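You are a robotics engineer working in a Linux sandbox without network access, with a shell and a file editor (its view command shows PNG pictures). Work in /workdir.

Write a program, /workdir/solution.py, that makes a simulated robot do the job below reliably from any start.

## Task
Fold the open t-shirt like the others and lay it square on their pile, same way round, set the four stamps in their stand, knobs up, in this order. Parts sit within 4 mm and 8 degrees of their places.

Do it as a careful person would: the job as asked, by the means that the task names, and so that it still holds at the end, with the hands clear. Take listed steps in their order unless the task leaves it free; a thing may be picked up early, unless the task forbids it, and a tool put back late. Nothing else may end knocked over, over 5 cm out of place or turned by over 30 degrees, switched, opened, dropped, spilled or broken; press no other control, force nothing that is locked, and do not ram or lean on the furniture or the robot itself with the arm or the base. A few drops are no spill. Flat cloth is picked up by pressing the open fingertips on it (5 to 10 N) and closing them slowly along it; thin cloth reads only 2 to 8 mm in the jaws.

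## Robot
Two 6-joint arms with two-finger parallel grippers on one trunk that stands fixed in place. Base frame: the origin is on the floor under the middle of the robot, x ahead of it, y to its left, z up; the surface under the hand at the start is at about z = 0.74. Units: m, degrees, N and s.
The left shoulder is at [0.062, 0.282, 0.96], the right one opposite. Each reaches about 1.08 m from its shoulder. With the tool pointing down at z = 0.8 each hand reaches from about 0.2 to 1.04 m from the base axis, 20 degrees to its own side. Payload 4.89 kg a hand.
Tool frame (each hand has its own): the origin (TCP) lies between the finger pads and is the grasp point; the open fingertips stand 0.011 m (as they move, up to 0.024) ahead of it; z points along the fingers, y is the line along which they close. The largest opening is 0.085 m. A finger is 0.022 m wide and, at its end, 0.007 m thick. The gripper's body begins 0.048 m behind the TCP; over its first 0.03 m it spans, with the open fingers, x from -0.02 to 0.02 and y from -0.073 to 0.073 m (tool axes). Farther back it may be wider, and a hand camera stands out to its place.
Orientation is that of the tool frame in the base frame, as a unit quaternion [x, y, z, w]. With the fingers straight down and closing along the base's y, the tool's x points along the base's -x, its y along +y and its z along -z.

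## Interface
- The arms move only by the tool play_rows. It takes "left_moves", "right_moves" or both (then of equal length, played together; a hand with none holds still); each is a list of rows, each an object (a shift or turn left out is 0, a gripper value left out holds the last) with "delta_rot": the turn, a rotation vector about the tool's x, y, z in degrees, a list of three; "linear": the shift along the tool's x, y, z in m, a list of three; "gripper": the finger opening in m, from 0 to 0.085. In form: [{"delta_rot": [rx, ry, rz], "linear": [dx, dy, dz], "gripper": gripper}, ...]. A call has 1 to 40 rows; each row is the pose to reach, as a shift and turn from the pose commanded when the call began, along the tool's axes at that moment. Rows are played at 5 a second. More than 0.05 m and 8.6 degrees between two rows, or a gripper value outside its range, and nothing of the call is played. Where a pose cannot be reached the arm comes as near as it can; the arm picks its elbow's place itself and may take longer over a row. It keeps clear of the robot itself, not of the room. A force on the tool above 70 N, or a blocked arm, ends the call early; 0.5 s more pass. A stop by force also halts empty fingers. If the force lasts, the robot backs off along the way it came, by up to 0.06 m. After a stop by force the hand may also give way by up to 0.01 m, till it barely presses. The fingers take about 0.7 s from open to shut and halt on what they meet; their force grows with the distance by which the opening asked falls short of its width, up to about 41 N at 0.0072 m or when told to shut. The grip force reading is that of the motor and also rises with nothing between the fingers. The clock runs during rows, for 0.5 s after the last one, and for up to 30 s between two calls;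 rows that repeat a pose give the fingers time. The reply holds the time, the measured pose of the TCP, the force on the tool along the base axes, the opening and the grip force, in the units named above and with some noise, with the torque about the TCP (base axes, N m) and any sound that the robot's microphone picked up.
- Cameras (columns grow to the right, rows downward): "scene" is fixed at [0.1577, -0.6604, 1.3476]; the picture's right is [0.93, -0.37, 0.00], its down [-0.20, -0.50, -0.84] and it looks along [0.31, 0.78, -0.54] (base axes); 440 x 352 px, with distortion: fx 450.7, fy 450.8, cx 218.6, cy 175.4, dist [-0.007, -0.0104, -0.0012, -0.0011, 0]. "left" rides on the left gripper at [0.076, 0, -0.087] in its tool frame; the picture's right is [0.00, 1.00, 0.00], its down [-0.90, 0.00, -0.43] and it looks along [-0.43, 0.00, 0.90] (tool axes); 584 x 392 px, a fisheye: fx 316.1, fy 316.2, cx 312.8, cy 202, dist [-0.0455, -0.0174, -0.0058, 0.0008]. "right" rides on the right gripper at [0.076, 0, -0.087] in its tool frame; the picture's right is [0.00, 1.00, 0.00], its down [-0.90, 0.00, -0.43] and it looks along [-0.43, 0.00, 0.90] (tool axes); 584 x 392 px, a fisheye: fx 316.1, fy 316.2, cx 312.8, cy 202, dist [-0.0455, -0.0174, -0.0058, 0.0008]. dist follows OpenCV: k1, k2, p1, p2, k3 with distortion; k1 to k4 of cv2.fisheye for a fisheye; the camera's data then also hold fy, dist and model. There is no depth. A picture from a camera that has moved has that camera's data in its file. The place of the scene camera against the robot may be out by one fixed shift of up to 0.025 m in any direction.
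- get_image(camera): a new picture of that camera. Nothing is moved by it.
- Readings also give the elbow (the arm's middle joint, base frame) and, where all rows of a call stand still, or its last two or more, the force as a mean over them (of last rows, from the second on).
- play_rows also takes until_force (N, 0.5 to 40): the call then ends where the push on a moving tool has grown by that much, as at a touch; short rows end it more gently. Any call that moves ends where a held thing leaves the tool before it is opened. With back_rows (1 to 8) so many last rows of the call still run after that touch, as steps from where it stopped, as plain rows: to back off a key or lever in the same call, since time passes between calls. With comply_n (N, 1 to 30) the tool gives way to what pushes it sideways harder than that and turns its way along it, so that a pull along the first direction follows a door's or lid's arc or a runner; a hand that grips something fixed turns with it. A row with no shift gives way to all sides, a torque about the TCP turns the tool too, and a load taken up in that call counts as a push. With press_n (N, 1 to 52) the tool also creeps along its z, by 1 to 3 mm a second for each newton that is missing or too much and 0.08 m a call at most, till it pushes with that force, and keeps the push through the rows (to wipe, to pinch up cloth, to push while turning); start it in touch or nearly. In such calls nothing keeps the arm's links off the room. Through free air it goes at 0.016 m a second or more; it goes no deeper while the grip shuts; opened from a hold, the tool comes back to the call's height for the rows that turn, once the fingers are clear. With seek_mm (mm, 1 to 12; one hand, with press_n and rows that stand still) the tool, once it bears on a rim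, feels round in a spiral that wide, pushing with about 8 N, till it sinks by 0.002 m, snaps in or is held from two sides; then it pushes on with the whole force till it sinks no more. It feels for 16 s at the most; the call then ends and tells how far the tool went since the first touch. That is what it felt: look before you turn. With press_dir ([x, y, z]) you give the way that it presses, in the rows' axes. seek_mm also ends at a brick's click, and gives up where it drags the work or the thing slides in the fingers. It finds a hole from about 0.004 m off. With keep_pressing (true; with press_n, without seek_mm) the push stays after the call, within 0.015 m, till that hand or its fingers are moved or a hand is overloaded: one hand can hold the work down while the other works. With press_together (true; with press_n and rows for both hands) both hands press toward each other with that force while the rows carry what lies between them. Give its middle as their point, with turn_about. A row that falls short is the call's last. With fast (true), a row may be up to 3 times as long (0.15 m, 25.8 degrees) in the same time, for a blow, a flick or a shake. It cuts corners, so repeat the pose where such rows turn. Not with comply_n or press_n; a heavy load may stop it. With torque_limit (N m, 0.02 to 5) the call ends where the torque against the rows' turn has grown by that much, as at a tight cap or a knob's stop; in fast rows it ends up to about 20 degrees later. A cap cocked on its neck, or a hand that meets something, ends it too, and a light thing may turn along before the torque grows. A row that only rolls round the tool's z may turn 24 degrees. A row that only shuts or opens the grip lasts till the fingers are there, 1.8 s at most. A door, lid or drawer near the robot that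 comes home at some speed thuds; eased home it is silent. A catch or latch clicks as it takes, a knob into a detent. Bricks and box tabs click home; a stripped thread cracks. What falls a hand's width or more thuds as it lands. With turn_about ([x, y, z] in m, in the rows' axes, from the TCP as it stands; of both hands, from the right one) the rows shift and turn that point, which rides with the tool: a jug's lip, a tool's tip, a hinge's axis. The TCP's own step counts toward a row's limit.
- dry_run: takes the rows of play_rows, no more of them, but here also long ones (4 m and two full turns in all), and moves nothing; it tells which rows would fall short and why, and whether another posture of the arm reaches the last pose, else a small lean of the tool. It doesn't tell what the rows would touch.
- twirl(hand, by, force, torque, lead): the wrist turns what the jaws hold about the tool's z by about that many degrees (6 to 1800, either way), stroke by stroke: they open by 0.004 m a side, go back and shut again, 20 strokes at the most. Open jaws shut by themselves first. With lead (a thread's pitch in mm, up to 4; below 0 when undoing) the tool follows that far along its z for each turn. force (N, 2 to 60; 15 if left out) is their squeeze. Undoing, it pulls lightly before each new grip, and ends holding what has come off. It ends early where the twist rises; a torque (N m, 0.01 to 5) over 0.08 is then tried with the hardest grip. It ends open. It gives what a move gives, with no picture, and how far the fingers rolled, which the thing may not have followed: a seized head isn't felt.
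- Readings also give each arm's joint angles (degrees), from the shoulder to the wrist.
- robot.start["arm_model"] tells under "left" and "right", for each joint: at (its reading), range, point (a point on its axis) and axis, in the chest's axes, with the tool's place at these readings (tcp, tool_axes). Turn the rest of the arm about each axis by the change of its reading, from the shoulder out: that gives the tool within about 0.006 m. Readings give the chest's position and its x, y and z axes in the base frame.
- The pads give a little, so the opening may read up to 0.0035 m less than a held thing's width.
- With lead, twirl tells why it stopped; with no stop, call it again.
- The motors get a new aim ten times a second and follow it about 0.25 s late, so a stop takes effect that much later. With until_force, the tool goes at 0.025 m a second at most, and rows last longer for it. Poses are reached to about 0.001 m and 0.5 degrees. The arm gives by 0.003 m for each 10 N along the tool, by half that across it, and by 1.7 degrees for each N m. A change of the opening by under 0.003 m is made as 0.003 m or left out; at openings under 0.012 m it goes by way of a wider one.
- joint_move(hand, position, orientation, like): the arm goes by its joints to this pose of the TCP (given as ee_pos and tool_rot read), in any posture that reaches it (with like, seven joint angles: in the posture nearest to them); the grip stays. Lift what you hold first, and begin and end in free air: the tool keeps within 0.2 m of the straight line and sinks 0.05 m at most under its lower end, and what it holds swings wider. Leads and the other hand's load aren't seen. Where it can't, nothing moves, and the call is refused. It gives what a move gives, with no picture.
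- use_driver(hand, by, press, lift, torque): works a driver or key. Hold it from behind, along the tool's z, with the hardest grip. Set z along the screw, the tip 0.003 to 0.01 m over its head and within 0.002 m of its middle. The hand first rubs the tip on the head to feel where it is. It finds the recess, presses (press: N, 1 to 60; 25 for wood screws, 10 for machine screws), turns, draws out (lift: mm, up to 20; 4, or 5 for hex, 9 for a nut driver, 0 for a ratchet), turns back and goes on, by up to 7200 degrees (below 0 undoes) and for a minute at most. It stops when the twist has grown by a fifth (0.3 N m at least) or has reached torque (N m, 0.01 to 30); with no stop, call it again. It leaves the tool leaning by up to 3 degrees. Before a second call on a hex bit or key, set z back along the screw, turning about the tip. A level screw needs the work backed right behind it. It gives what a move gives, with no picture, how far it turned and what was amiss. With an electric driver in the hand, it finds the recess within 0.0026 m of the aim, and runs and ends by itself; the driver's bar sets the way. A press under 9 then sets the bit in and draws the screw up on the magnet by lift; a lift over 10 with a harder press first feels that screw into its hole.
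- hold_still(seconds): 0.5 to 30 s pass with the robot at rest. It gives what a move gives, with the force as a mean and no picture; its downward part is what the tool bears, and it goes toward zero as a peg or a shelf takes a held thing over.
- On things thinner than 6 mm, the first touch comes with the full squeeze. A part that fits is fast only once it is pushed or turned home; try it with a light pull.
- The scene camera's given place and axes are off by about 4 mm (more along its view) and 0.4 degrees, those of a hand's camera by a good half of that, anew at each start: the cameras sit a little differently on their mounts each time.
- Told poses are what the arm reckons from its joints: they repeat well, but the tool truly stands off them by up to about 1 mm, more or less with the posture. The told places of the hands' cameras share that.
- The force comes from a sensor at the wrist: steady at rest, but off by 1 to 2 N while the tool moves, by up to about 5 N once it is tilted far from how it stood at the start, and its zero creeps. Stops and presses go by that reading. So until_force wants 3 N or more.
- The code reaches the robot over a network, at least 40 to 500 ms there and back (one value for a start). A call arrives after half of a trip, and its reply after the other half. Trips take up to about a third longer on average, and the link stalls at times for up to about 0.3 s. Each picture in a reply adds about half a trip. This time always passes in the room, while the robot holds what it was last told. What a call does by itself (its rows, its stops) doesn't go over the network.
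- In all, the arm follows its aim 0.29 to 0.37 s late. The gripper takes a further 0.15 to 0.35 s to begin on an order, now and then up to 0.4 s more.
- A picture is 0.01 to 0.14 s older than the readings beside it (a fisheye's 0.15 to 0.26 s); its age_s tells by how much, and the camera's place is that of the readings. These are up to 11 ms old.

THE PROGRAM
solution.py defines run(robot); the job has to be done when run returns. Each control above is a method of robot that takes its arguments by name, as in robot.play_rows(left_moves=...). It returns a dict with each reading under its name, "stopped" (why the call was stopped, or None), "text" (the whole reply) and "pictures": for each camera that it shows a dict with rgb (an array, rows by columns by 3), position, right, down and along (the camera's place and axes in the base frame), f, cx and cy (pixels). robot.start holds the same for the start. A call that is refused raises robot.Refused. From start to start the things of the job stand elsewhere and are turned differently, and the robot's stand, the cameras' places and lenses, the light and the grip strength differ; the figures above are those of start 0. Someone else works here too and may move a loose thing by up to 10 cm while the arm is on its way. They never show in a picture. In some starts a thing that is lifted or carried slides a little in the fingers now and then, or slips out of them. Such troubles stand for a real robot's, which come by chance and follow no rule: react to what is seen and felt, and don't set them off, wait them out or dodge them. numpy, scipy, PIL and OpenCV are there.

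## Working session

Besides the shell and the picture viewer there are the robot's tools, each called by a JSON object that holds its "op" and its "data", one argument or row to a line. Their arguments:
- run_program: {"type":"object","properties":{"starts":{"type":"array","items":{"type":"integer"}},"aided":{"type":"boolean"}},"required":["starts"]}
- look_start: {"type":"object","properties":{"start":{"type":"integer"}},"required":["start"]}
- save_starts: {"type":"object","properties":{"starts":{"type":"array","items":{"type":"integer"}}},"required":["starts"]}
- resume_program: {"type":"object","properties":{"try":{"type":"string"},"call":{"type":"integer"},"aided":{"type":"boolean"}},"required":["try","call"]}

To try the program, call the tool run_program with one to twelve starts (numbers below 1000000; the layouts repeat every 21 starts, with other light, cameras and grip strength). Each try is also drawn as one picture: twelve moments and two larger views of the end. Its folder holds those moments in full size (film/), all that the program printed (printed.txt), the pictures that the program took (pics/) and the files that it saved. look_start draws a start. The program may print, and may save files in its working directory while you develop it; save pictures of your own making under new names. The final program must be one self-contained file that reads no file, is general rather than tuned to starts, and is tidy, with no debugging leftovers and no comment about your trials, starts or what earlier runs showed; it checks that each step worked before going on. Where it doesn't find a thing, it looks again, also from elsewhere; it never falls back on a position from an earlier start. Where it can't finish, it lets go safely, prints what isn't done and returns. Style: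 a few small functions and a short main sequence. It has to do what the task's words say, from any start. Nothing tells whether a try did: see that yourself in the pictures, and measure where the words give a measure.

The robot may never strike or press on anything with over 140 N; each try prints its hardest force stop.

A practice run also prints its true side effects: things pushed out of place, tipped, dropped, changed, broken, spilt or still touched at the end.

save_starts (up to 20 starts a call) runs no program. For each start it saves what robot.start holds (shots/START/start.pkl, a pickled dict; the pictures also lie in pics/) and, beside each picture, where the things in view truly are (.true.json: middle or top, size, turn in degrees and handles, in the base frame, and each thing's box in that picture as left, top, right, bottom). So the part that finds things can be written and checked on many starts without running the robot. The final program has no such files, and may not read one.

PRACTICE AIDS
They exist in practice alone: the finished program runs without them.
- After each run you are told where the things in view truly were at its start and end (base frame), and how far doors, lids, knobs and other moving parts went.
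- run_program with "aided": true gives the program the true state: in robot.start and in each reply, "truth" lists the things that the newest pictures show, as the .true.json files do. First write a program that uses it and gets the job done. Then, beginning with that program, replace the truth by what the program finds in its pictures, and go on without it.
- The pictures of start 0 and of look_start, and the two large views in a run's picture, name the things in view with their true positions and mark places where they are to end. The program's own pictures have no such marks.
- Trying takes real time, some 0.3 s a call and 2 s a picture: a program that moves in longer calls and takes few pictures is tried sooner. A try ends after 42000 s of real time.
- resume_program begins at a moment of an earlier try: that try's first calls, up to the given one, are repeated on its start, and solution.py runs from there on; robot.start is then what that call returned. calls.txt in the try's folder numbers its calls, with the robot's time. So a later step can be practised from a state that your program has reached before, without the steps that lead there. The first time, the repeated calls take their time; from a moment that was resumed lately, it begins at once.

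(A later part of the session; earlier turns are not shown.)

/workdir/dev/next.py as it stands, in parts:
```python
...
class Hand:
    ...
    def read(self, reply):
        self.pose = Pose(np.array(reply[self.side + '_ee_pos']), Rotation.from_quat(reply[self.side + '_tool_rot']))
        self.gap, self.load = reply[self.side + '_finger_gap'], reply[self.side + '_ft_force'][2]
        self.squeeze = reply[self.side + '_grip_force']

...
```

```bash
cd /workdir && cmp solution.py dev/final.py && echo same; diff dev/final.py dev/next.py; ls
```

```text
same
578a579,586
> def packet_edge(hand, shirt, side):
>     """Looks for the middle of that side's edge of the folded shirt."""
>     points = outline(hand, shirt, (0.1, 0), TABLE + 0.015)
>     middle = (span(points, ALONG, 0, 0.02)[0] + points[:, 0].max()) / 2 + 0.005
>     reach = np.median([max(side * span(points, ACROSS, middle + off, 0.01)) for off in (-0.04, 0, 0.04)])
>     return shirt.at((middle, side * reach))
> 
> 
580,583c588,592
<     """Puts the held edge back and strokes the cuff on top toward it."""
<     hand.move([shifted(hand.aim, np.r_[-0.035 * inward, -0.005])], step=0.015)
<     release(hand, 0.04, -0.03 * inward)
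<     stroke = [tips_at(edge + depth * inward, height, hand.aim.rot)._replace(grip=0) for depth, height in STROKE]
---
>     """Strokes the cuff that lies on top toward the edge."""
>     yaw = closing_yaw(hand, edge, azimuth(inward))
>     rot = in_reach(hand, edge - 0.012 * inward, 0, yaw, DEEP_BITE.lean * inward, inward).rot
>     first, *stroke = [tips_at(edge + depth * inward, height, rot)._replace(grip=0) for depth, height in STROKE]
>     hand.travel(first)
591,594c600,601
<         points = outline(hand, shirt, (0.1, 0), TABLE + 0.015)
<         middle = (span(points, ALONG, 0, 0.02)[0] + points[:, 0].max()) / 2 + 0.005
<         reach = np.median([max(side * span(points, ACROSS, middle + off, 0.01)) for off in (-0.04, 0, 0.04)])
<         edge = shirt.at((middle, side * reach))
---
>         smooth_sleeve(hand, packet_edge(hand, shirt, side), inward)
>         edge = packet_edge(hand, shirt, side)
598c605,606
<             smooth_sleeve(hand, edge, inward)
---
>             hand.move([shifted(hand.aim, np.r_[-0.035 * inward, -0.005])], step=0.015)
>             release(hand, 0.04, -0.03 * inward)
676c684
<     fold_side(hand, shirt, side, overlap=0.053, height=0.04)
---
>     fold_side(hand, shirt, side, overlap=0.047, height=0.04)
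dev
out
pics
runs
shots
solution.py
start0
```

```bash
cd /workdir && cp dev/next.py solution.py && python3 -c "import ast;ast.parse(open('solution.py').read())" && cat solution.py
```

```text
"""Folds a t-shirt on to its pile, then sets four stamps in their stand. Metres, degrees and newtons."""
from collections import namedtuple
from contextlib import suppress

import cv2
import numpy as np
from scipy.ndimage import binary_fill_holes, distance_transform_edt, gaussian_filter1d
from scipy.optimize import least_squares
from scipy.spatial.transform import Rotation, Slerp

TABLE = 0.74
OPEN = 0.085
EASY_REACH = 0.55
TRIES = 5
UP = np.array([0.0, 0.0, 1.0])
UPRIGHT = np.zeros(2)
ALONG, ACROSS = 0, 1
CAMERA = np.array([0.076, 0, -0.087])
SEARCH_SPOTS = [np.array([x, y]) for x in (0.45, 0.75) for y in (-0.6, -0.2, 0.2, 0.6)]

# The outline of half a t-shirt: along it from the hem to the neck, and out from its middle line.
HALF_SHIRT = np.array([(-0.22, 0), (-0.22, 0.166), (0.04, 0.169), (0.025, 0.206), (0.117, 0.259),
                       (0.186, 0.142), (0.228, 0.056), (0.215, 0.001)])
HALF_PILE = np.array([0.107, 0.088])
HALF_STAND = np.array([0.116, 0.032])
STAMP_RADIUS = 0.0233
FOOT_THICKNESS = 0.02
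KNOB_WIDTH = 0.0255
KNOB_TOP = TABLE + 0.046
STAND_TOP = TABLE + 0.018
HOLE_FLOOR = TABLE + 0.006
PITCH = 0.056
HOLES = np.array([(PITCH * (i - 1.5), 0) for i in range(4)])

Pose = namedtuple('Pose', 'pos rot grip', defaults=[None])
Thing = namedtuple('Thing', 'name shape radius turn look z score')


class Trouble(Exception):
    """A step cannot be finished."""


# ---------------------------------------------------------------- geometry

def unit(degrees):
    return np.array([np.cos(np.radians(degrees)), np.sin(np.radians(degrees))])


def azimuth(vector):
    return np.degrees(np.arctan2(vector[1], vector[0]))


def wrap(degrees):
    return (degrees + 180) % 360 - 180


def spin(degrees):
    return Rotation.from_euler('z', degrees, degrees=True)


def orient(yaw, lean=UPRIGHT):
    """Fingers down, turned by yaw, their tips swung by the level vector lean."""
    swing = Rotation.from_rotvec([lean[1], -lean[0], 0], degrees=True)
    return swing * Rotation.from_euler('yz', [180, yaw], degrees=True)


def yaw_of(pose):
    x, y, _, _ = pose.rot.as_quat()
    return wrap(2 * azimuth([y, -x]))


def tips_at(xy, height, rot):
    """The pose that has the lowest edge of the nearly shut fingertips this high over the table."""
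    x, y, z = rot.as_matrix().T
    edge = 0.011 * abs(x[2]) + 0.008 * abs(y[2])
    return Pose(np.r_[xy, TABLE + height + edge] - 0.023 * z, rot)


def apart(a, b):
    return np.linalg.norm(a.pos - b.pos), np.degrees((a.rot.inv() * b.rot).magnitude())


def between(a, b, share):
    turn = Slerp([0, 1], Rotation.concatenate([a.rot, b.rot]))
    return Pose(a.pos + (b.pos - a.pos) * share, turn(share), b.grip)


def shifted(pose, shift, grip=None):
    return Pose(pose.pos + shift, pose.rot, pose.grip if grip is None else grip)


class Frame:
    """Level axes on the table: u along the heading, v to its left."""

    def __init__(self, origin, heading):
        self.origin, self.heading = np.asarray(origin, float), heading
        self.axes = np.array([unit(heading), unit(heading + 90)])

    def at(self, uv):
        return self.origin + np.asarray(uv) @ self.axes

    def local(self, xy):
        return (np.asarray(xy) - self.origin) @ self.axes.T


# ---------------------------------------------------------------- moving

class Hand:
    """One arm, moved through poses given in the base frame."""

    def __init__(self, robot, side):
        self.robot, self.side = robot, side
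        self.base = np.array(robot.start['arm_model'][side]['point'][0][:2])
        self.read(robot.start)
        self.aim, self.view = self.pose, None

    def read(self, reply):
        self.pose = Pose(np.array(reply[self.side + '_ee_pos']), Rotation.from_quat(reply[self.side + '_tool_rot']))
        self.gap, self.load = reply[self.side + '_finger_gap'], reply[self.side + '_ft_force'][2]
        self.squeeze = reply[self.side + '_grip_force']

    def rows(self, poses):
        back, turn, rows = self.aim.rot.inv(), np.zeros(3), []
        for pose in poses:
            direct = (back * pose.rot).as_rotvec(degrees=True)
            long_way = direct * (1 - 360 / (np.linalg.norm(direct) + 1e-9))
            turn = min(direct, long_way, key=lambda vector: np.linalg.norm(vector - turn))
            rows.append({'linear': back.apply(pose.pos - self.aim.pos).tolist(), 'delta_rot': turn.tolist(),
                         **({} if pose.grip is None else {'gripper': float(pose.grip)})})
        return {self.side + '_moves': rows}

    def play(self, poses, **options):
        """One call; tells whether it got to its last pose."""
        try:
            reply = self.robot.play_rows(**self.rows(poses), **options)
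        except self.robot.Refused:
            reply = {**self.robot.hold_still(seconds=0.5), 'stopped': 'refused'}
        self.read(reply)
        miss, twist = apart(self.pose, poses[-1])
        arrived = not reply['stopped'] and miss <= 0.008 and twist <= 4
        self.aim = Pose(*poses[-1][:2]) if arrived and 'press_n' not in options else self.pose
        return arrived

    def move(self, ways, step=0.045, **options):
        """Passes through the poses; tells whether it got to the last."""
        poses = []
        for a, b in zip([self.aim] + ways, ways):
            distance, turn = apart(a, b)
            count = int(max(distance / step, turn / 8.4)) + 1
            poses += [between(a, b, (i + 1) / count) for i in range(count)]
        return all(self.play(poses[first:first + 40], **options) for first in range(0, len(poses), 40))

    def go(self, ways, **options):
        if not self.move(ways, **options):
            raise Trouble(f'the {self.side} hand was stopped on its way')

    def eased(self, pose, by):
        """The pose, moved toward where the arm reaches with ease (away from there, if by is below 0)."""
        out = pose.pos[:2] - self.base
        excess = np.linalg.norm(out) - EASY_REACH
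        return shifted(pose, np.r_[-unit(azimuth(out)) * np.sign(excess) * min(by, abs(excess)), 0])

    def route(self, pose, clear=0.1):
        """A way to the pose from above, turning so that the wrist stays off its stop."""
        rises = [max(0, TABLE + clear - p.pos[2]) for p in (self.aim, pose)]
        start, end = (self.eased(shifted(p, rise * UP), rise / 4) for p, rise in zip((self.aim, pose), rises))
        ahead = azimuth((start.pos + end.pos)[:2] / 2 - self.base)
        half_turn = spin((wrap(yaw_of(end) - ahead) - wrap(yaw_of(start) - ahead)) / 2)
        middle = between(start._replace(rot=half_turn * start.rot), end._replace(rot=half_turn.inv() * end.rot), 0.5)
        distance, twist = apart(start, end)
        return [start._replace(grip=None), self.eased(middle, min(0.1, distance / 4 + twist / 1500)), end, pose]

    def reaches(self, pose, spare=0.012):
        """Whether the arm gets to the pose with a little to spare."""
        return 'short' not in self.robot.dry_run(**self.rows(self.route(pose) + [self.eased(pose, -spare)]))['text']

    def travel(self, pose, clear=0.1):
        self.go(self.route(pose, clear))

    def park(self):
        pose = Pose(np.r_[self.base * (1, 1.3) + (0.38, 0), TABLE + 0.3], orient(0))
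        if apart(self.aim, pose)[0] > 0.02:
            self.travel(pose)

    def settle(self):
        """Lets the arm come to rest; later moves are reckoned from where it then stands."""
        self.move([self.aim])
        self.aim = self.pose

    def picture(self):
        self.settle()
        self.view = balanced(self.robot.get_image(camera=self.side)['pictures'][self.side])
        return self.view


def take(hands, xy):
    """The hand that stands nearer to the place; the other one makes room."""
    nearest, *others = sorted(hands, key=lambda hand: np.linalg.norm(hand.base - xy))
    park_all(others)
    return nearest


def park_all(hands):
    for hand in hands:
        hand.park()


def in_reach(hand, xy, height, yaw, lean=UPRIGHT, axis=None, spare=0.012):
    """Fingertips at xy, leaning no more than is needed beyond lean (along axis alone, if given) to get there."""
    out = unit(azimuth(xy - hand.base)) * np.sign(np.linalg.norm(xy - hand.base) - EASY_REACH)
    swing = out if axis is None else axis * np.sign(axis @ out)
    for extra in range(0, 70, 5):
        for share in (1, 0.5) if axis is None and extra > 10 else (1,):
            tilt = lean * share + extra * swing
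            pose = tips_at(xy, height, orient(yaw, tilt))
            if np.linalg.norm(tilt) < 62 and hand.reaches(pose, spare):
                return pose
    raise Trouble(f'{xy.round(2)} is out of reach')


def closing_yaw(hand, xy, heading):
    """Of the two yaws that close the fingers along the heading, the one that twists the wrist less."""
    return min((heading + 90, heading - 90), key=lambda yaw: abs(wrap(yaw - azimuth(xy - hand.base))))


def holds(hand):
    return 0.002 < hand.gap < 0.028


def let_go(hand):
    hand.move([shifted(hand.aim, 0, min(OPEN, hand.gap + 0.03))])
    hand.move([shifted(hand.aim, 0.05 * UP)])


def set_down(hand):
    """Lowers whatever the hand still holds till it bears, and lets go of it."""
    if hand.gap > 0.002 and hand.squeeze > 8:
        hand.settle()
        hand.move([shifted(hand.aim, (TABLE + 0.025 - hand.aim.pos[2]) * UP)], until_force=4)
        let_go(hand)


# ---------------------------------------------------------------- seeing

def balanced(picture):
    """Adds the picture's log colours, taken against those of the grey table top."""
    logs = np.log(cv2.GaussianBlur(picture['rgb'].astype(np.float32), (0, 0), 0.8) + 6)
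    red, green, blue = logs.transpose(2, 0, 1)
    grey = (abs(red - green) < 0.15) & (abs(blue - green + 0.07) < 0.2) & (green > 4.6) & (green < 5.5)
    return {**picture, 'logs': logs - (np.median(logs[grey], axis=0) if grey.any() else 5.2)}


def colours(picture, points, z):
    """Log red, green and blue at these points of a level plane; nan where the camera can't see."""
    rays = np.dstack([points, np.full(points.shape[:2], z)]) - picture['position']
    x, y, depth = (rays @ picture[axis] for axis in ('right', 'down', 'along'))
    off = np.hypot(x, y) + 1e-9
    angle = np.arctan2(off, depth)
    on_hand = len(picture['dist']) == 4
    scale = angle * np.polyval([*picture['dist'][::-1], 1], angle ** 2) / off if on_hand else np.tan(angle) / off
    columns, rows = picture['cx'] + picture['f'] * x * scale, picture['cy'] + picture['fy'] * y * scale
    logs = cv2.remap(picture['logs'], columns.astype(np.float32), rows.astype(np.float32), cv2.INTER_LINEAR,
                     borderValue=(np.nan,) * 3)
    behind_fingers = on_hand & (y > 0.13 * depth) & (abs(x) > 0.29 * depth)
    logs[(angle > 0.95) | behind_fingers] = np.nan
    return logs.transpose(2, 0, 1)


def ramp(value, low, high):
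    """Runs from -1 at low to 1 at high; 0 for what is unseen."""
    return np.nan_to_num(np.clip(2 * (value - low) / (high - low) - 1, -1, 1))


def blue_dye(red, green, blue):
    return ramp(np.minimum(blue - np.maximum(red, green), blue + 1.8), 0.18, 0.3)


def cloth(*logs):
    dye = blue_dye(*logs)
    return np.where(binary_fill_holes(dye > 0.5), 1, dye)


def pale_wood(red, green, blue):
    around = cv2.blur(np.nan_to_num(red).clip(-0.5, 0.5), (len(red) // 12,) * 2)
    return np.where((blue < -1.6) & (red < -1.5), 1, ramp(red - around, -0.04, 0.08))


def brown(red, green, blue):
    return ramp(red - green - 0.05 * green.clip(-1, 0), 0.03, 0.2)


def brown_not_black(red, green, blue):
    return brown(red - np.interp(green, (-1.8, -1.1), (0.18, 0)), green, blue)


def dark(red, green, blue):
    return -np.nan_to_num(red)


def white_line(red, green, blue):
    return ramp(cv2.morphologyEx(np.nan_to_num(blue), cv2.MORPH_TOPHAT, np.ones((9, 9))), 0.2, 0.7)


def in_shirt(u, v):
    inside = np.zeros(u.shape, bool)
    for (u0, v0), (u1, v1) in zip(HALF_SHIRT, HALF_SHIRT[1:]):
        inside ^= ((v0 <= abs(v)) != (v1 <= abs(v))) & (u < u0 + (u1 - u0) * (abs(v) - v0) / (v1 - v0))
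    return inside


def in_pile(u, v):
    return (abs(u) < HALF_PILE[0]) & (abs(v) < HALF_PILE[1])


def in_stand(u, v):
    return (abs(u) < HALF_STAND[0]) & (abs(v) < HALF_STAND[1]) & (np.hypot(u % PITCH - PITCH / 2, v) > STAMP_RADIUS)


def in_disc(u, v):
    return np.hypot(u, v) < STAMP_RADIUS


def in_band(u, v):
    return (abs(u) < 0.002) & (abs(v) < 0.018)


SHIRT = Thing('the open t-shirt', in_shirt, 0.31, 360, cloth, TABLE + 0.004, 0.55)
PILE = Thing('the pile', in_pile, 0.17, 180, cloth, TABLE + 0.035, 0.65)
STAND = Thing('the stamp stand', in_stand, 0.14, 180, pale_wood, STAND_TOP, 0.5)
STAMP = Thing('a loose stamp', in_disc, 0.04, 1, brown, TABLE + 0.015, 0.65)
STAMP_AFAR = STAMP._replace(look=brown_not_black)
BAND = Thing('the band of a stamp', in_band, 0.032, 180, white_line, TABLE + 0.035, 0.72)
HOLE = Thing('a hole', in_disc, 0.04, 1, dark, STAND_TOP, 0.05)


def grid(half, cell):
    steps = np.arange(-round(half / cell), round(half / cell) + 1) * cell
    return np.dstack(np.meshgrid(steps, steps, indexing='ij'))


def match(picture, thing, around, spread, headings, cell, allowed=None):
    """Score and frame of the best place for the thing: its look is inside its shape and not round it."""
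    field, patch = around + grid(thing.radius + spread, cell), grid(thing.radius, cell)
    seen = thing.look(*colours(picture, field, thing.z)).astype(np.float32)
    places = field[:1 - len(patch), :1 - len(patch)] - patch[0, 0]
    best = -np.inf, Frame(around, 0)
    for heading in headings:
        mask = thing.shape(*Frame((0, 0), heading).local(patch).transpose(2, 0, 1)).astype(np.float32)
        band = cv2.dilate(mask, np.ones((2 * round(0.012 / cell) + 1,) * 2, np.uint8)) - mask
        scores = cv2.matchTemplate(seen, (mask / mask.sum() - band / band.sum()) / 2, cv2.TM_CCORR)
        if allowed:
            scores[~allowed(places)] = -1
        if scores.max() > best[0]:
            best = scores.max(), Frame(places.reshape(-1, 2)[scores.argmax()], heading)
    return best


def find(picture, thing, around, spread, allowed=None):
    _, rough = match(picture, thing, around, spread, range(0, thing.turn, 6), 0.004, allowed)
    return match(picture, thing, rough.origin, 0.006, rough.heading + np.arange(-4, 4.1, 0.5), 0.0015)


def rim_centre(picture, thing, around):
    """Middle of a stamp or a hole from the edge round it; None where no such circle is near."""
    score, frame = match(picture, thing, around, 0.02, [0], 0.001)
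    centre = frame.origin
    ways, radii = unit(np.arange(0, 360, 5)).T, STAMP_RADIUS + np.linspace(-0.006, 0.006, 61)
    for _ in range(3):
        light = np.exp(colours(picture, centre + ways[:, None] * radii[:, None], thing.z)).sum(axis=0)
        rim = radii[gaussian_filter1d(np.nan_to_num(light), 2, order=1).argmax(axis=1)]
        fit = least_squares(lambda p: ways @ p[:2] + p[2] - rim, [0, 0, np.median(rim)], loss='cauchy', f_scale=3e-4)
        centre = centre + fit.x[:2]
< truncated lines 373-584 >
... shirt.at((middle, side * reach))


def smooth_sleeve(hand, edge, inward):
    """Strokes the cuff that lies on top toward the edge."""
    yaw = closing_yaw(hand, edge, azimuth(inward))
    rot = in_reach(hand, edge - 0.012 * inward, 0, yaw, DEEP_BITE.lean * inward, inward).rot
    first, *stroke = [tips_at(edge + depth * inward, height, rot)._replace(grip=0) for depth, height in STROKE]
    hand.travel(first)
    hand.move(stroke, step=0.02)


def lift_packet(hand, shirt, side):
    """Takes the folded shirt by one side, along with the sleeve that lies on top, and stands it up on the other."""
    inward = unit(shirt.heading - 90 * side)
    for attempt in range(TRIES):
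        smooth_sleeve(hand, packet_edge(hand, shirt, side), inward)
        edge = packet_edge(hand, shirt, side)
        if not grip_edge(hand, edge, inward, 0, DEEP_BITE):
            continue
        if hand.gap < WITH_SLEEVE and attempt < 2:
            hand.move([shifted(hand.aim, np.r_[-0.035 * inward, -0.005])], step=0.015)
            release(hand, 0.04, -0.03 * inward)
            continue
        yaw, hinge = yaw_of(hand.aim), edge + (DEEP_BITE.shut[0] + HANG) * inward
        arc = [in_reach(hand, hinge - HANG * unit(angle)[0] * inward, 0.015 + HANG * unit(angle)[1], yaw,
                        DEEP_BITE.lean * (1 - angle / 90) * inward, inward) for angle in (20, 45, 70, 90)]
        if hand.move(arc, step=0.03) and holds(hand):
            return
        release(hand, 0.04)
    raise Trouble('the folded t-shirt could not be picked up')


def lay_on_pile(hand, shirt, pile, height, side):
    """Turns the packet over like a page on to the pile, well short of its far side."""
    lift_packet(hand, shirt, -side)
    yaw = yaw_of(hand.aim) + pile.heading - shirt.heading
    out, end = unit(pile.heading + 90 * side), pile.at((0.01, -0.012 * side))
    poses = [edge_pose(hand, end + along * HANG * out, height + 0.012 + up * HANG, yaw, lean, out)
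             for along, up, lean in LAY_DOWN]
    if not (hand.move(poses[:2], step=0.03) and holds(hand)):
        raise Trouble('the t-shirt did not get to the pile')
    hand.settle()
    hand.move(poses[2:], step=0.03)
    release(hand, 0.04, DRAW_BACK * out)


def tug(hand, pile, height, side, bite, start, end):
    """Takes that side's edge at start, or farther in if it is not there, and draws it to end."""
    out = unit(pile.heading + 90 * side)
    start, end = pile.at(np.multiply([start, end], (1, side)))
    for edge in (start - depth * out for depth in (0, 0.018, 0.036)):
        if grip_edge(hand, edge, -out, height, bite):
            tips, yaw = edge - bite.shut[0] * out, yaw_of(hand.aim)
            hand.move([edge_pose(hand, tips + share * (end - edge), height + bite.shut[1] + lift, yaw, lean, out)
                       for share, lift, lean in TUG], step=0.015)
            release(hand, 0.04, DRAW_BACK * out)
            return
    raise Trouble('the t-shirt could not be drawn square')


def draw_square(hand, pile, height):
    """Draws the edge that falls short on by both ends, the other partly following, till both lie alike."""
    for widest, slack in ((LAID_WIDTH, 0.012), (np.inf, 0.017), (np.inf, 0.026)):
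        edges = span(outline(hand, pile, (0, 0), TABLE + height + 0.02), ACROSS, 0, 0.06)
        side = -np.sign(edges.sum())
        near, far = sorted(side * edges)
        far = min(far, near + widest)
        pull = -(near + far) / 1.58
        if near < -0.18:
            raise Trouble('a sleeve hangs off the pile')
        if near + far > -slack:
            return
        tug(hand, pile, height, side, THIN_BITE, (0.06, far - 0.008), (0.068, far - 0.008 + pull))
        tug(hand, pile, height, side, THICK_BITE, (-0.05, far - 0.006 + 0.65 * pull), (-0.05, far - 0.002 + pull))


def pat_flat(hand, pile, height):
    """Presses the open fingertips on the shirt, spot by spot."""
    yaw = closing_yaw(hand, pile.origin, pile.heading)
    spots = [in_reach(hand, pile.at(uv), height + 0.055, yaw)._replace(grip=0.06) for uv in PATS]
    hand.travel(spots[0], clear=height + 0.1)
    for spot in spots:
        hand.move([shifted(spot, -depth * UP) for depth in (0, 0.038, 0.053, 0.053)])
        hand.move([spot])


def check_square(hand, pile, height):
    points = outline(hand, pile, (0, 0), TABLE + height + 0.012)
    if np.any(abs(points) > HALF_PILE + 0.025):
        raise Trouble('the t-shirt sticks out over the pile')


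def fold_shirt(hands):
    shirt = locate(hands, SHIRT, [glimpse(hands[0].robot, SHIRT)])
    pile = find_pile(hands, shirt, shirt.at([(0, -0.4), (0, 0.4)]))
    hand, side = take(hands, pile.origin), np.sign(shirt.local(pile.origin)[1])
    shirt = locate([hand], SHIRT, [shirt.origin])
    fold_in_half(hand, shirt)
    fold_side(hand, shirt, -side, overlap=0.03, height=0.035)
    fold_side(hand, shirt, side, overlap=0.047, height=0.04)
    pile, height = survey_pile(hand, find_pile([hand], shirt, [pile.origin]))
    lay_on_pile(hand, shirt, pile, height, side)
    draw_square(hand, pile, height)
    pat_flat(hand, pile, height)
    check_square(hand, pile, height)


# ---------------------------------------------------------------- the stamps

# A fallen stamp rights itself once it is turned up by twice this angle.
TILT = 38
NUDGES = [np.zeros(2)] + [0.0015 * ring * unit(angle) for ring in (1, 2) for angle in range(0, 360, 60 // ring)]


def pinpoint(hand, thing, xy, bias, turns=(0, 50, -50, 90, -90, 120, -120, 150, -150)):
    """The middle of a stamp or hole (None if it is not there) and the yaw of this close look from right above."""
    ahead = azimuth(xy - hand.base)
    for turn in turns:
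        rot = orient(ahead + turn, unit(ahead) * max(0, abs(turn) - 90) * 0.45)
        pose = Pose(np.r_[xy - rot.apply(CAMERA - (0.006, 0, 0))[:2], KNOB_TOP + 0.065], rot)
        if hand.reaches(pose):
            hand.travel(pose, clear=0.11)
            centre = rim_centre(hand.picture(), thing, xy)
            return (None if centre is None else centre - Frame((0, 0), ahead + turn).at(bias)), ahead + turn
    return None, None


def camera_bias(hand, stand):
    """How far the camera's mounting puts close looks off: one hole, seen from two sides, has to agree."""
    for hole in stand.at(HOLES[[1, 2, 0, 3]]):
        looks = [pinpoint(hand, HOLE, hole, np.zeros(2), side * np.array([70, 90, 40, 120])) for side in (1, -1)]
        (first, yaw1), (second, yaw2) = looks
        if first is not None and second is not None:
            return np.linalg.solve((Frame((0, 0), yaw1).axes - Frame((0, 0), yaw2).axes).T, first - second)
    raise Trouble('the holes of the stand were not made out')


def off_stand(stand, places):
    return np.linalg.norm(np.maximum(abs(stand.local(places)) - HALF_STAND, 0), axis=-1)


def covered(picture, place):
    red, green, _ = colours(picture, place + grid(0.014, 0.002), STAND_TOP + 0.01)
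    return np.percentile(red - green, 85) > 0.13


def clear_of(taken, places):
    return np.all([np.linalg.norm(places - place, axis=-1) > 0.035 for place in taken], axis=0)


def stamp_spots(picture, stand, margin, taken, least):
    """Places that look like a stamp, within the margin round the stand and off the taken ones; the likeliest first."""
    for _ in HOLES:
        score, frame = find(picture, STAMP_AFAR, stand.origin, HALF_STAND[0] + margin,
                            lambda places: (off_stand(stand, places) < margin) & clear_of(taken, places))
        if score < least * STAMP.score:
            return
        taken = [*taken, frame.origin]
        yield frame.origin


def stamp_sightings(hand, stand, seated):
    """Where loose stamps seem to be: at the stand, which the hand has in view, round it, and seen from elsewhere."""
    overview, sides = hand.view, stand.at([(0, 0.18), (0, -0.18)])
    yield from stamp_spots(overview, stand, 0.025, seated, 0.6)
    yield from stamp_spots(overview, stand, 0.38, seated, 0.7)
    for least in (0.7, 0.55):
        for _, picture in views([hand], [*sides, stand.origin]):
            yield from stamp_spots(picture, stand, 0.38, seated, least)


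def fallen_stamp(picture, around):
    """The frame of a stamp on its side, from the white band round its foot toward its knob; None if there is none."""
    score, band = match(picture, BAND, around, 0.03, range(0, BAND.turn, 4), 0.001)

    def wood(frame):
        return brown(*colours(picture, frame.at(grid(0.006, 0.002) + (0.021, 0)), BAND.z)).mean()

    stamp = max(band, Frame(band.origin, band.heading + 180), key=wood)
    if score > BAND.score and wood(stamp) > 0:
        return stamp


def next_stamp(hand, stand, seated, bias):
    """The frame and the stance of a stamp that is not at one of the seated places."""
    for spot in stamp_sightings(hand, stand, seated):
        centre, _ = pinpoint(hand, STAMP, spot, bias)
        if centre is not None and off_stand(stand, centre) > 0.02:
            return Frame(centre, 0), 'upright'
        centre = rim_centre(hand.view, STAMP._replace(z=KNOB_TOP), spot)
        if centre is not None and off_stand(stand, centre) > 0.02:
            return Frame(centre, azimuth(centre - hand.base) + 90), 'upturned'
        fallen = fallen_stamp(hand.view, spot)
        if fallen:
            return fallen, 'fallen'
        score, perched = find(hand.view, STAMP, spot, 0.02)
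        if score > 0.65 * STAMP.score and off_stand(stand, perched.origin) < 0.03 and clear_of(seated, perched.origin):
            return perched, 'perched'
    raise Trouble('a stamp was not found')


def grip_stamp(hand, pose, width):
    """Comes down on the pose with open fingers and shuts them; tells if they hold something of that width."""
    hand.travel(shifted(pose, 0.04 * UP, width + 0.034), clear=0.11)
    hand.settle()
    if hand.move([pose], until_force=8) and hand.move([shifted(pose, 0, 0)]) and abs(hand.gap - width) < 0.005:
        return True
    let_go(hand)
    return False


def put_down(hand, spot, lean=0):
    """Stands the held stamp on the table, the fingers leaning outward, or sideways where the arm lacks room."""
    yaw = azimuth(spot - hand.base) + 90 * (lean > 0 and np.linalg.norm(spot - hand.base) < EASY_REACH)
    hand.travel(in_reach(hand, spot, 0.05, yaw, lean * unit(yaw)), clear=0.13)
    set_down(hand)


def bare_spot(picture, stand):
    """The place beside the stand that has the most of the bare, grey table top round it."""
    local = grid(0.28, 0.004)
    field, beside = stand.at(local), np.all(abs(local) < (0.085, 0.2), axis=2)
    red, green, blue = colours(picture, field, TABLE + 0.01)
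    room = distance_transform_edt((abs(red - blue) < 0.25) & (green > -1.2) & (off_stand(stand, field) > 0))
    return field[beside][room[beside].argmax()]


def rescue_grips(hand, stand, stamp, stance):
    """Pose, width and lean of grips on a stamp that is not upright on the table: by its knob, or by its foot,
    across it where the fingers have room, else by its faces."""
    if stance == 'perched':
        yield in_reach(hand, stamp.origin, 0.035, closing_yaw(hand, stamp.origin, stand.heading + 90)), KNOB_WIDTH, 0
    fingers = stamp.at([(-0.004, -0.04), (-0.004, 0.04), (-0.01, 0)])
    if stance == 'upturned' or stance == 'fallen' and off_stand(stand, fingers).min() > 0.02:
        ahead = azimuth(stamp.origin - hand.base)
        yaw, height = ahead + np.clip(wrap(stamp.heading - ahead), -160, 160), 0.008 if stance == 'fallen' else 0.02
        yield in_reach(hand, stamp.at((-0.004, 0)), height, yaw, -TILT * unit(stamp.heading)), 2 * STAMP_RADIUS, TILT
    if stance == 'fallen':
        foot = stamp.at((0.003, 0))
        yield in_reach(hand, foot, 0.03, closing_yaw(hand, foot, stamp.heading)), FOOT_THICKNESS, 0


def stand_up(hand, stand, stamp, stance, spot):
    """Brings such a stamp to the spot, where it comes to stand, or at least to lie with room round it."""
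    for pose, width, lean in rescue_grips(hand, stand, stamp, stance):
        if grip_stamp(hand, pose, width):
            put_down(hand, spot, lean)
            return


def lower_stamp(hand, hold, hole):
    """Lowers the held stamp till it bears; on the rim it lifts and tries close by. Tells if it got to the floor."""
    turn = spin(azimuth(hole - hand.base) - yaw_of(hold))
    down = Pose(turn.apply(hold.pos) + np.r_[hole, HOLE_FLOOR], turn * hold.rot)
    hand.travel(shifted(down, 0.022 * UP), clear=0.11)
    for nudge in NUDGES:
        hand.settle()
        hand.go([shifted(down, np.r_[nudge, 0.016])])
        hand.move([shifted(down, np.r_[nudge, -0.003])], until_force=8)
        if hand.pose.pos[2] - down.pos[2] < 0.004 or not holds(hand):
            return holds(hand)
        hand.go([shifted(hand.aim, 0.005 * UP)])
    return False


def seat_stamp(hand, centre, hole, bias):
    """Brings an upright stamp to the hole, or back if it does not go in; tells if it was felt to sit."""
    tips = in_reach(hand, centre, 0.023, azimuth(centre - hand.base))
    if not grip_stamp(hand, shifted(tips, tips.rot.apply([0, 0, 0.012]) * (1, 1, 0)), KNOB_WIDTH):
        return False
    offset, closing = hand.pose.pos - np.r_[centre, TABLE], unit(yaw_of(hand.pose) + 90)
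    hold = Pose(offset - np.r_[closing * (offset[:2] @ closing), 0], hand.pose.rot)
    hole, _ = pinpoint(hand, HOLE, hole, bias)
    if hole is not None and lower_stamp(hand, hold, hole):
        let_go(hand)
        return True
    put_down(hand, centre)
    return False


def set_stamps(hands):
    stand = locate(hands, STAND, [glimpse(hands[0].robot, STAND)])
    hand = take(hands, stand.origin)
    bias, seated = camera_bias(hand, stand), np.zeros(len(HOLES), bool)
    for _ in range(TRIES * len(HOLES)):
        found = locate([hand], STAND, [stand.origin])
        stand = Frame(found.origin, stand.heading + wrap(2 * (found.heading - stand.heading)) / 2)
        holes, overview = stand.at(HOLES), hand.view
        seated &= [covered(overview, hole) for hole in holes]
        if seated.all():
            return
        stamp, stance = next_stamp(hand, stand, holes[seated], bias)
        try:
            if stance == 'upright':
                seated[seated.argmin()] = seat_stamp(hand, stamp.origin, holes[seated.argmin()], bias)
            else:
                stand_up(hand, stand, stamp, stance, bare_spot(overview, stand))
        except Trouble:
            set_down(hand)
    raise Trouble('the stand is not full')


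# ---------------------------------------------------------------- the job

def run(robot):
    hands = [Hand(robot, 'left'), Hand(robot, 'right')]
    for job, step in (('folding the t-shirt on to its pile', fold_shirt),
                      ('setting the stamps in their stand', set_stamps),
                      ('moving the hands clear', park_all)):
        try:
            step(hands)
        except (Trouble, robot.Refused) as trouble:
            print(f'Not done: {job}; {trouble}.')
            for hand in hands:
                set_down(hand)
```

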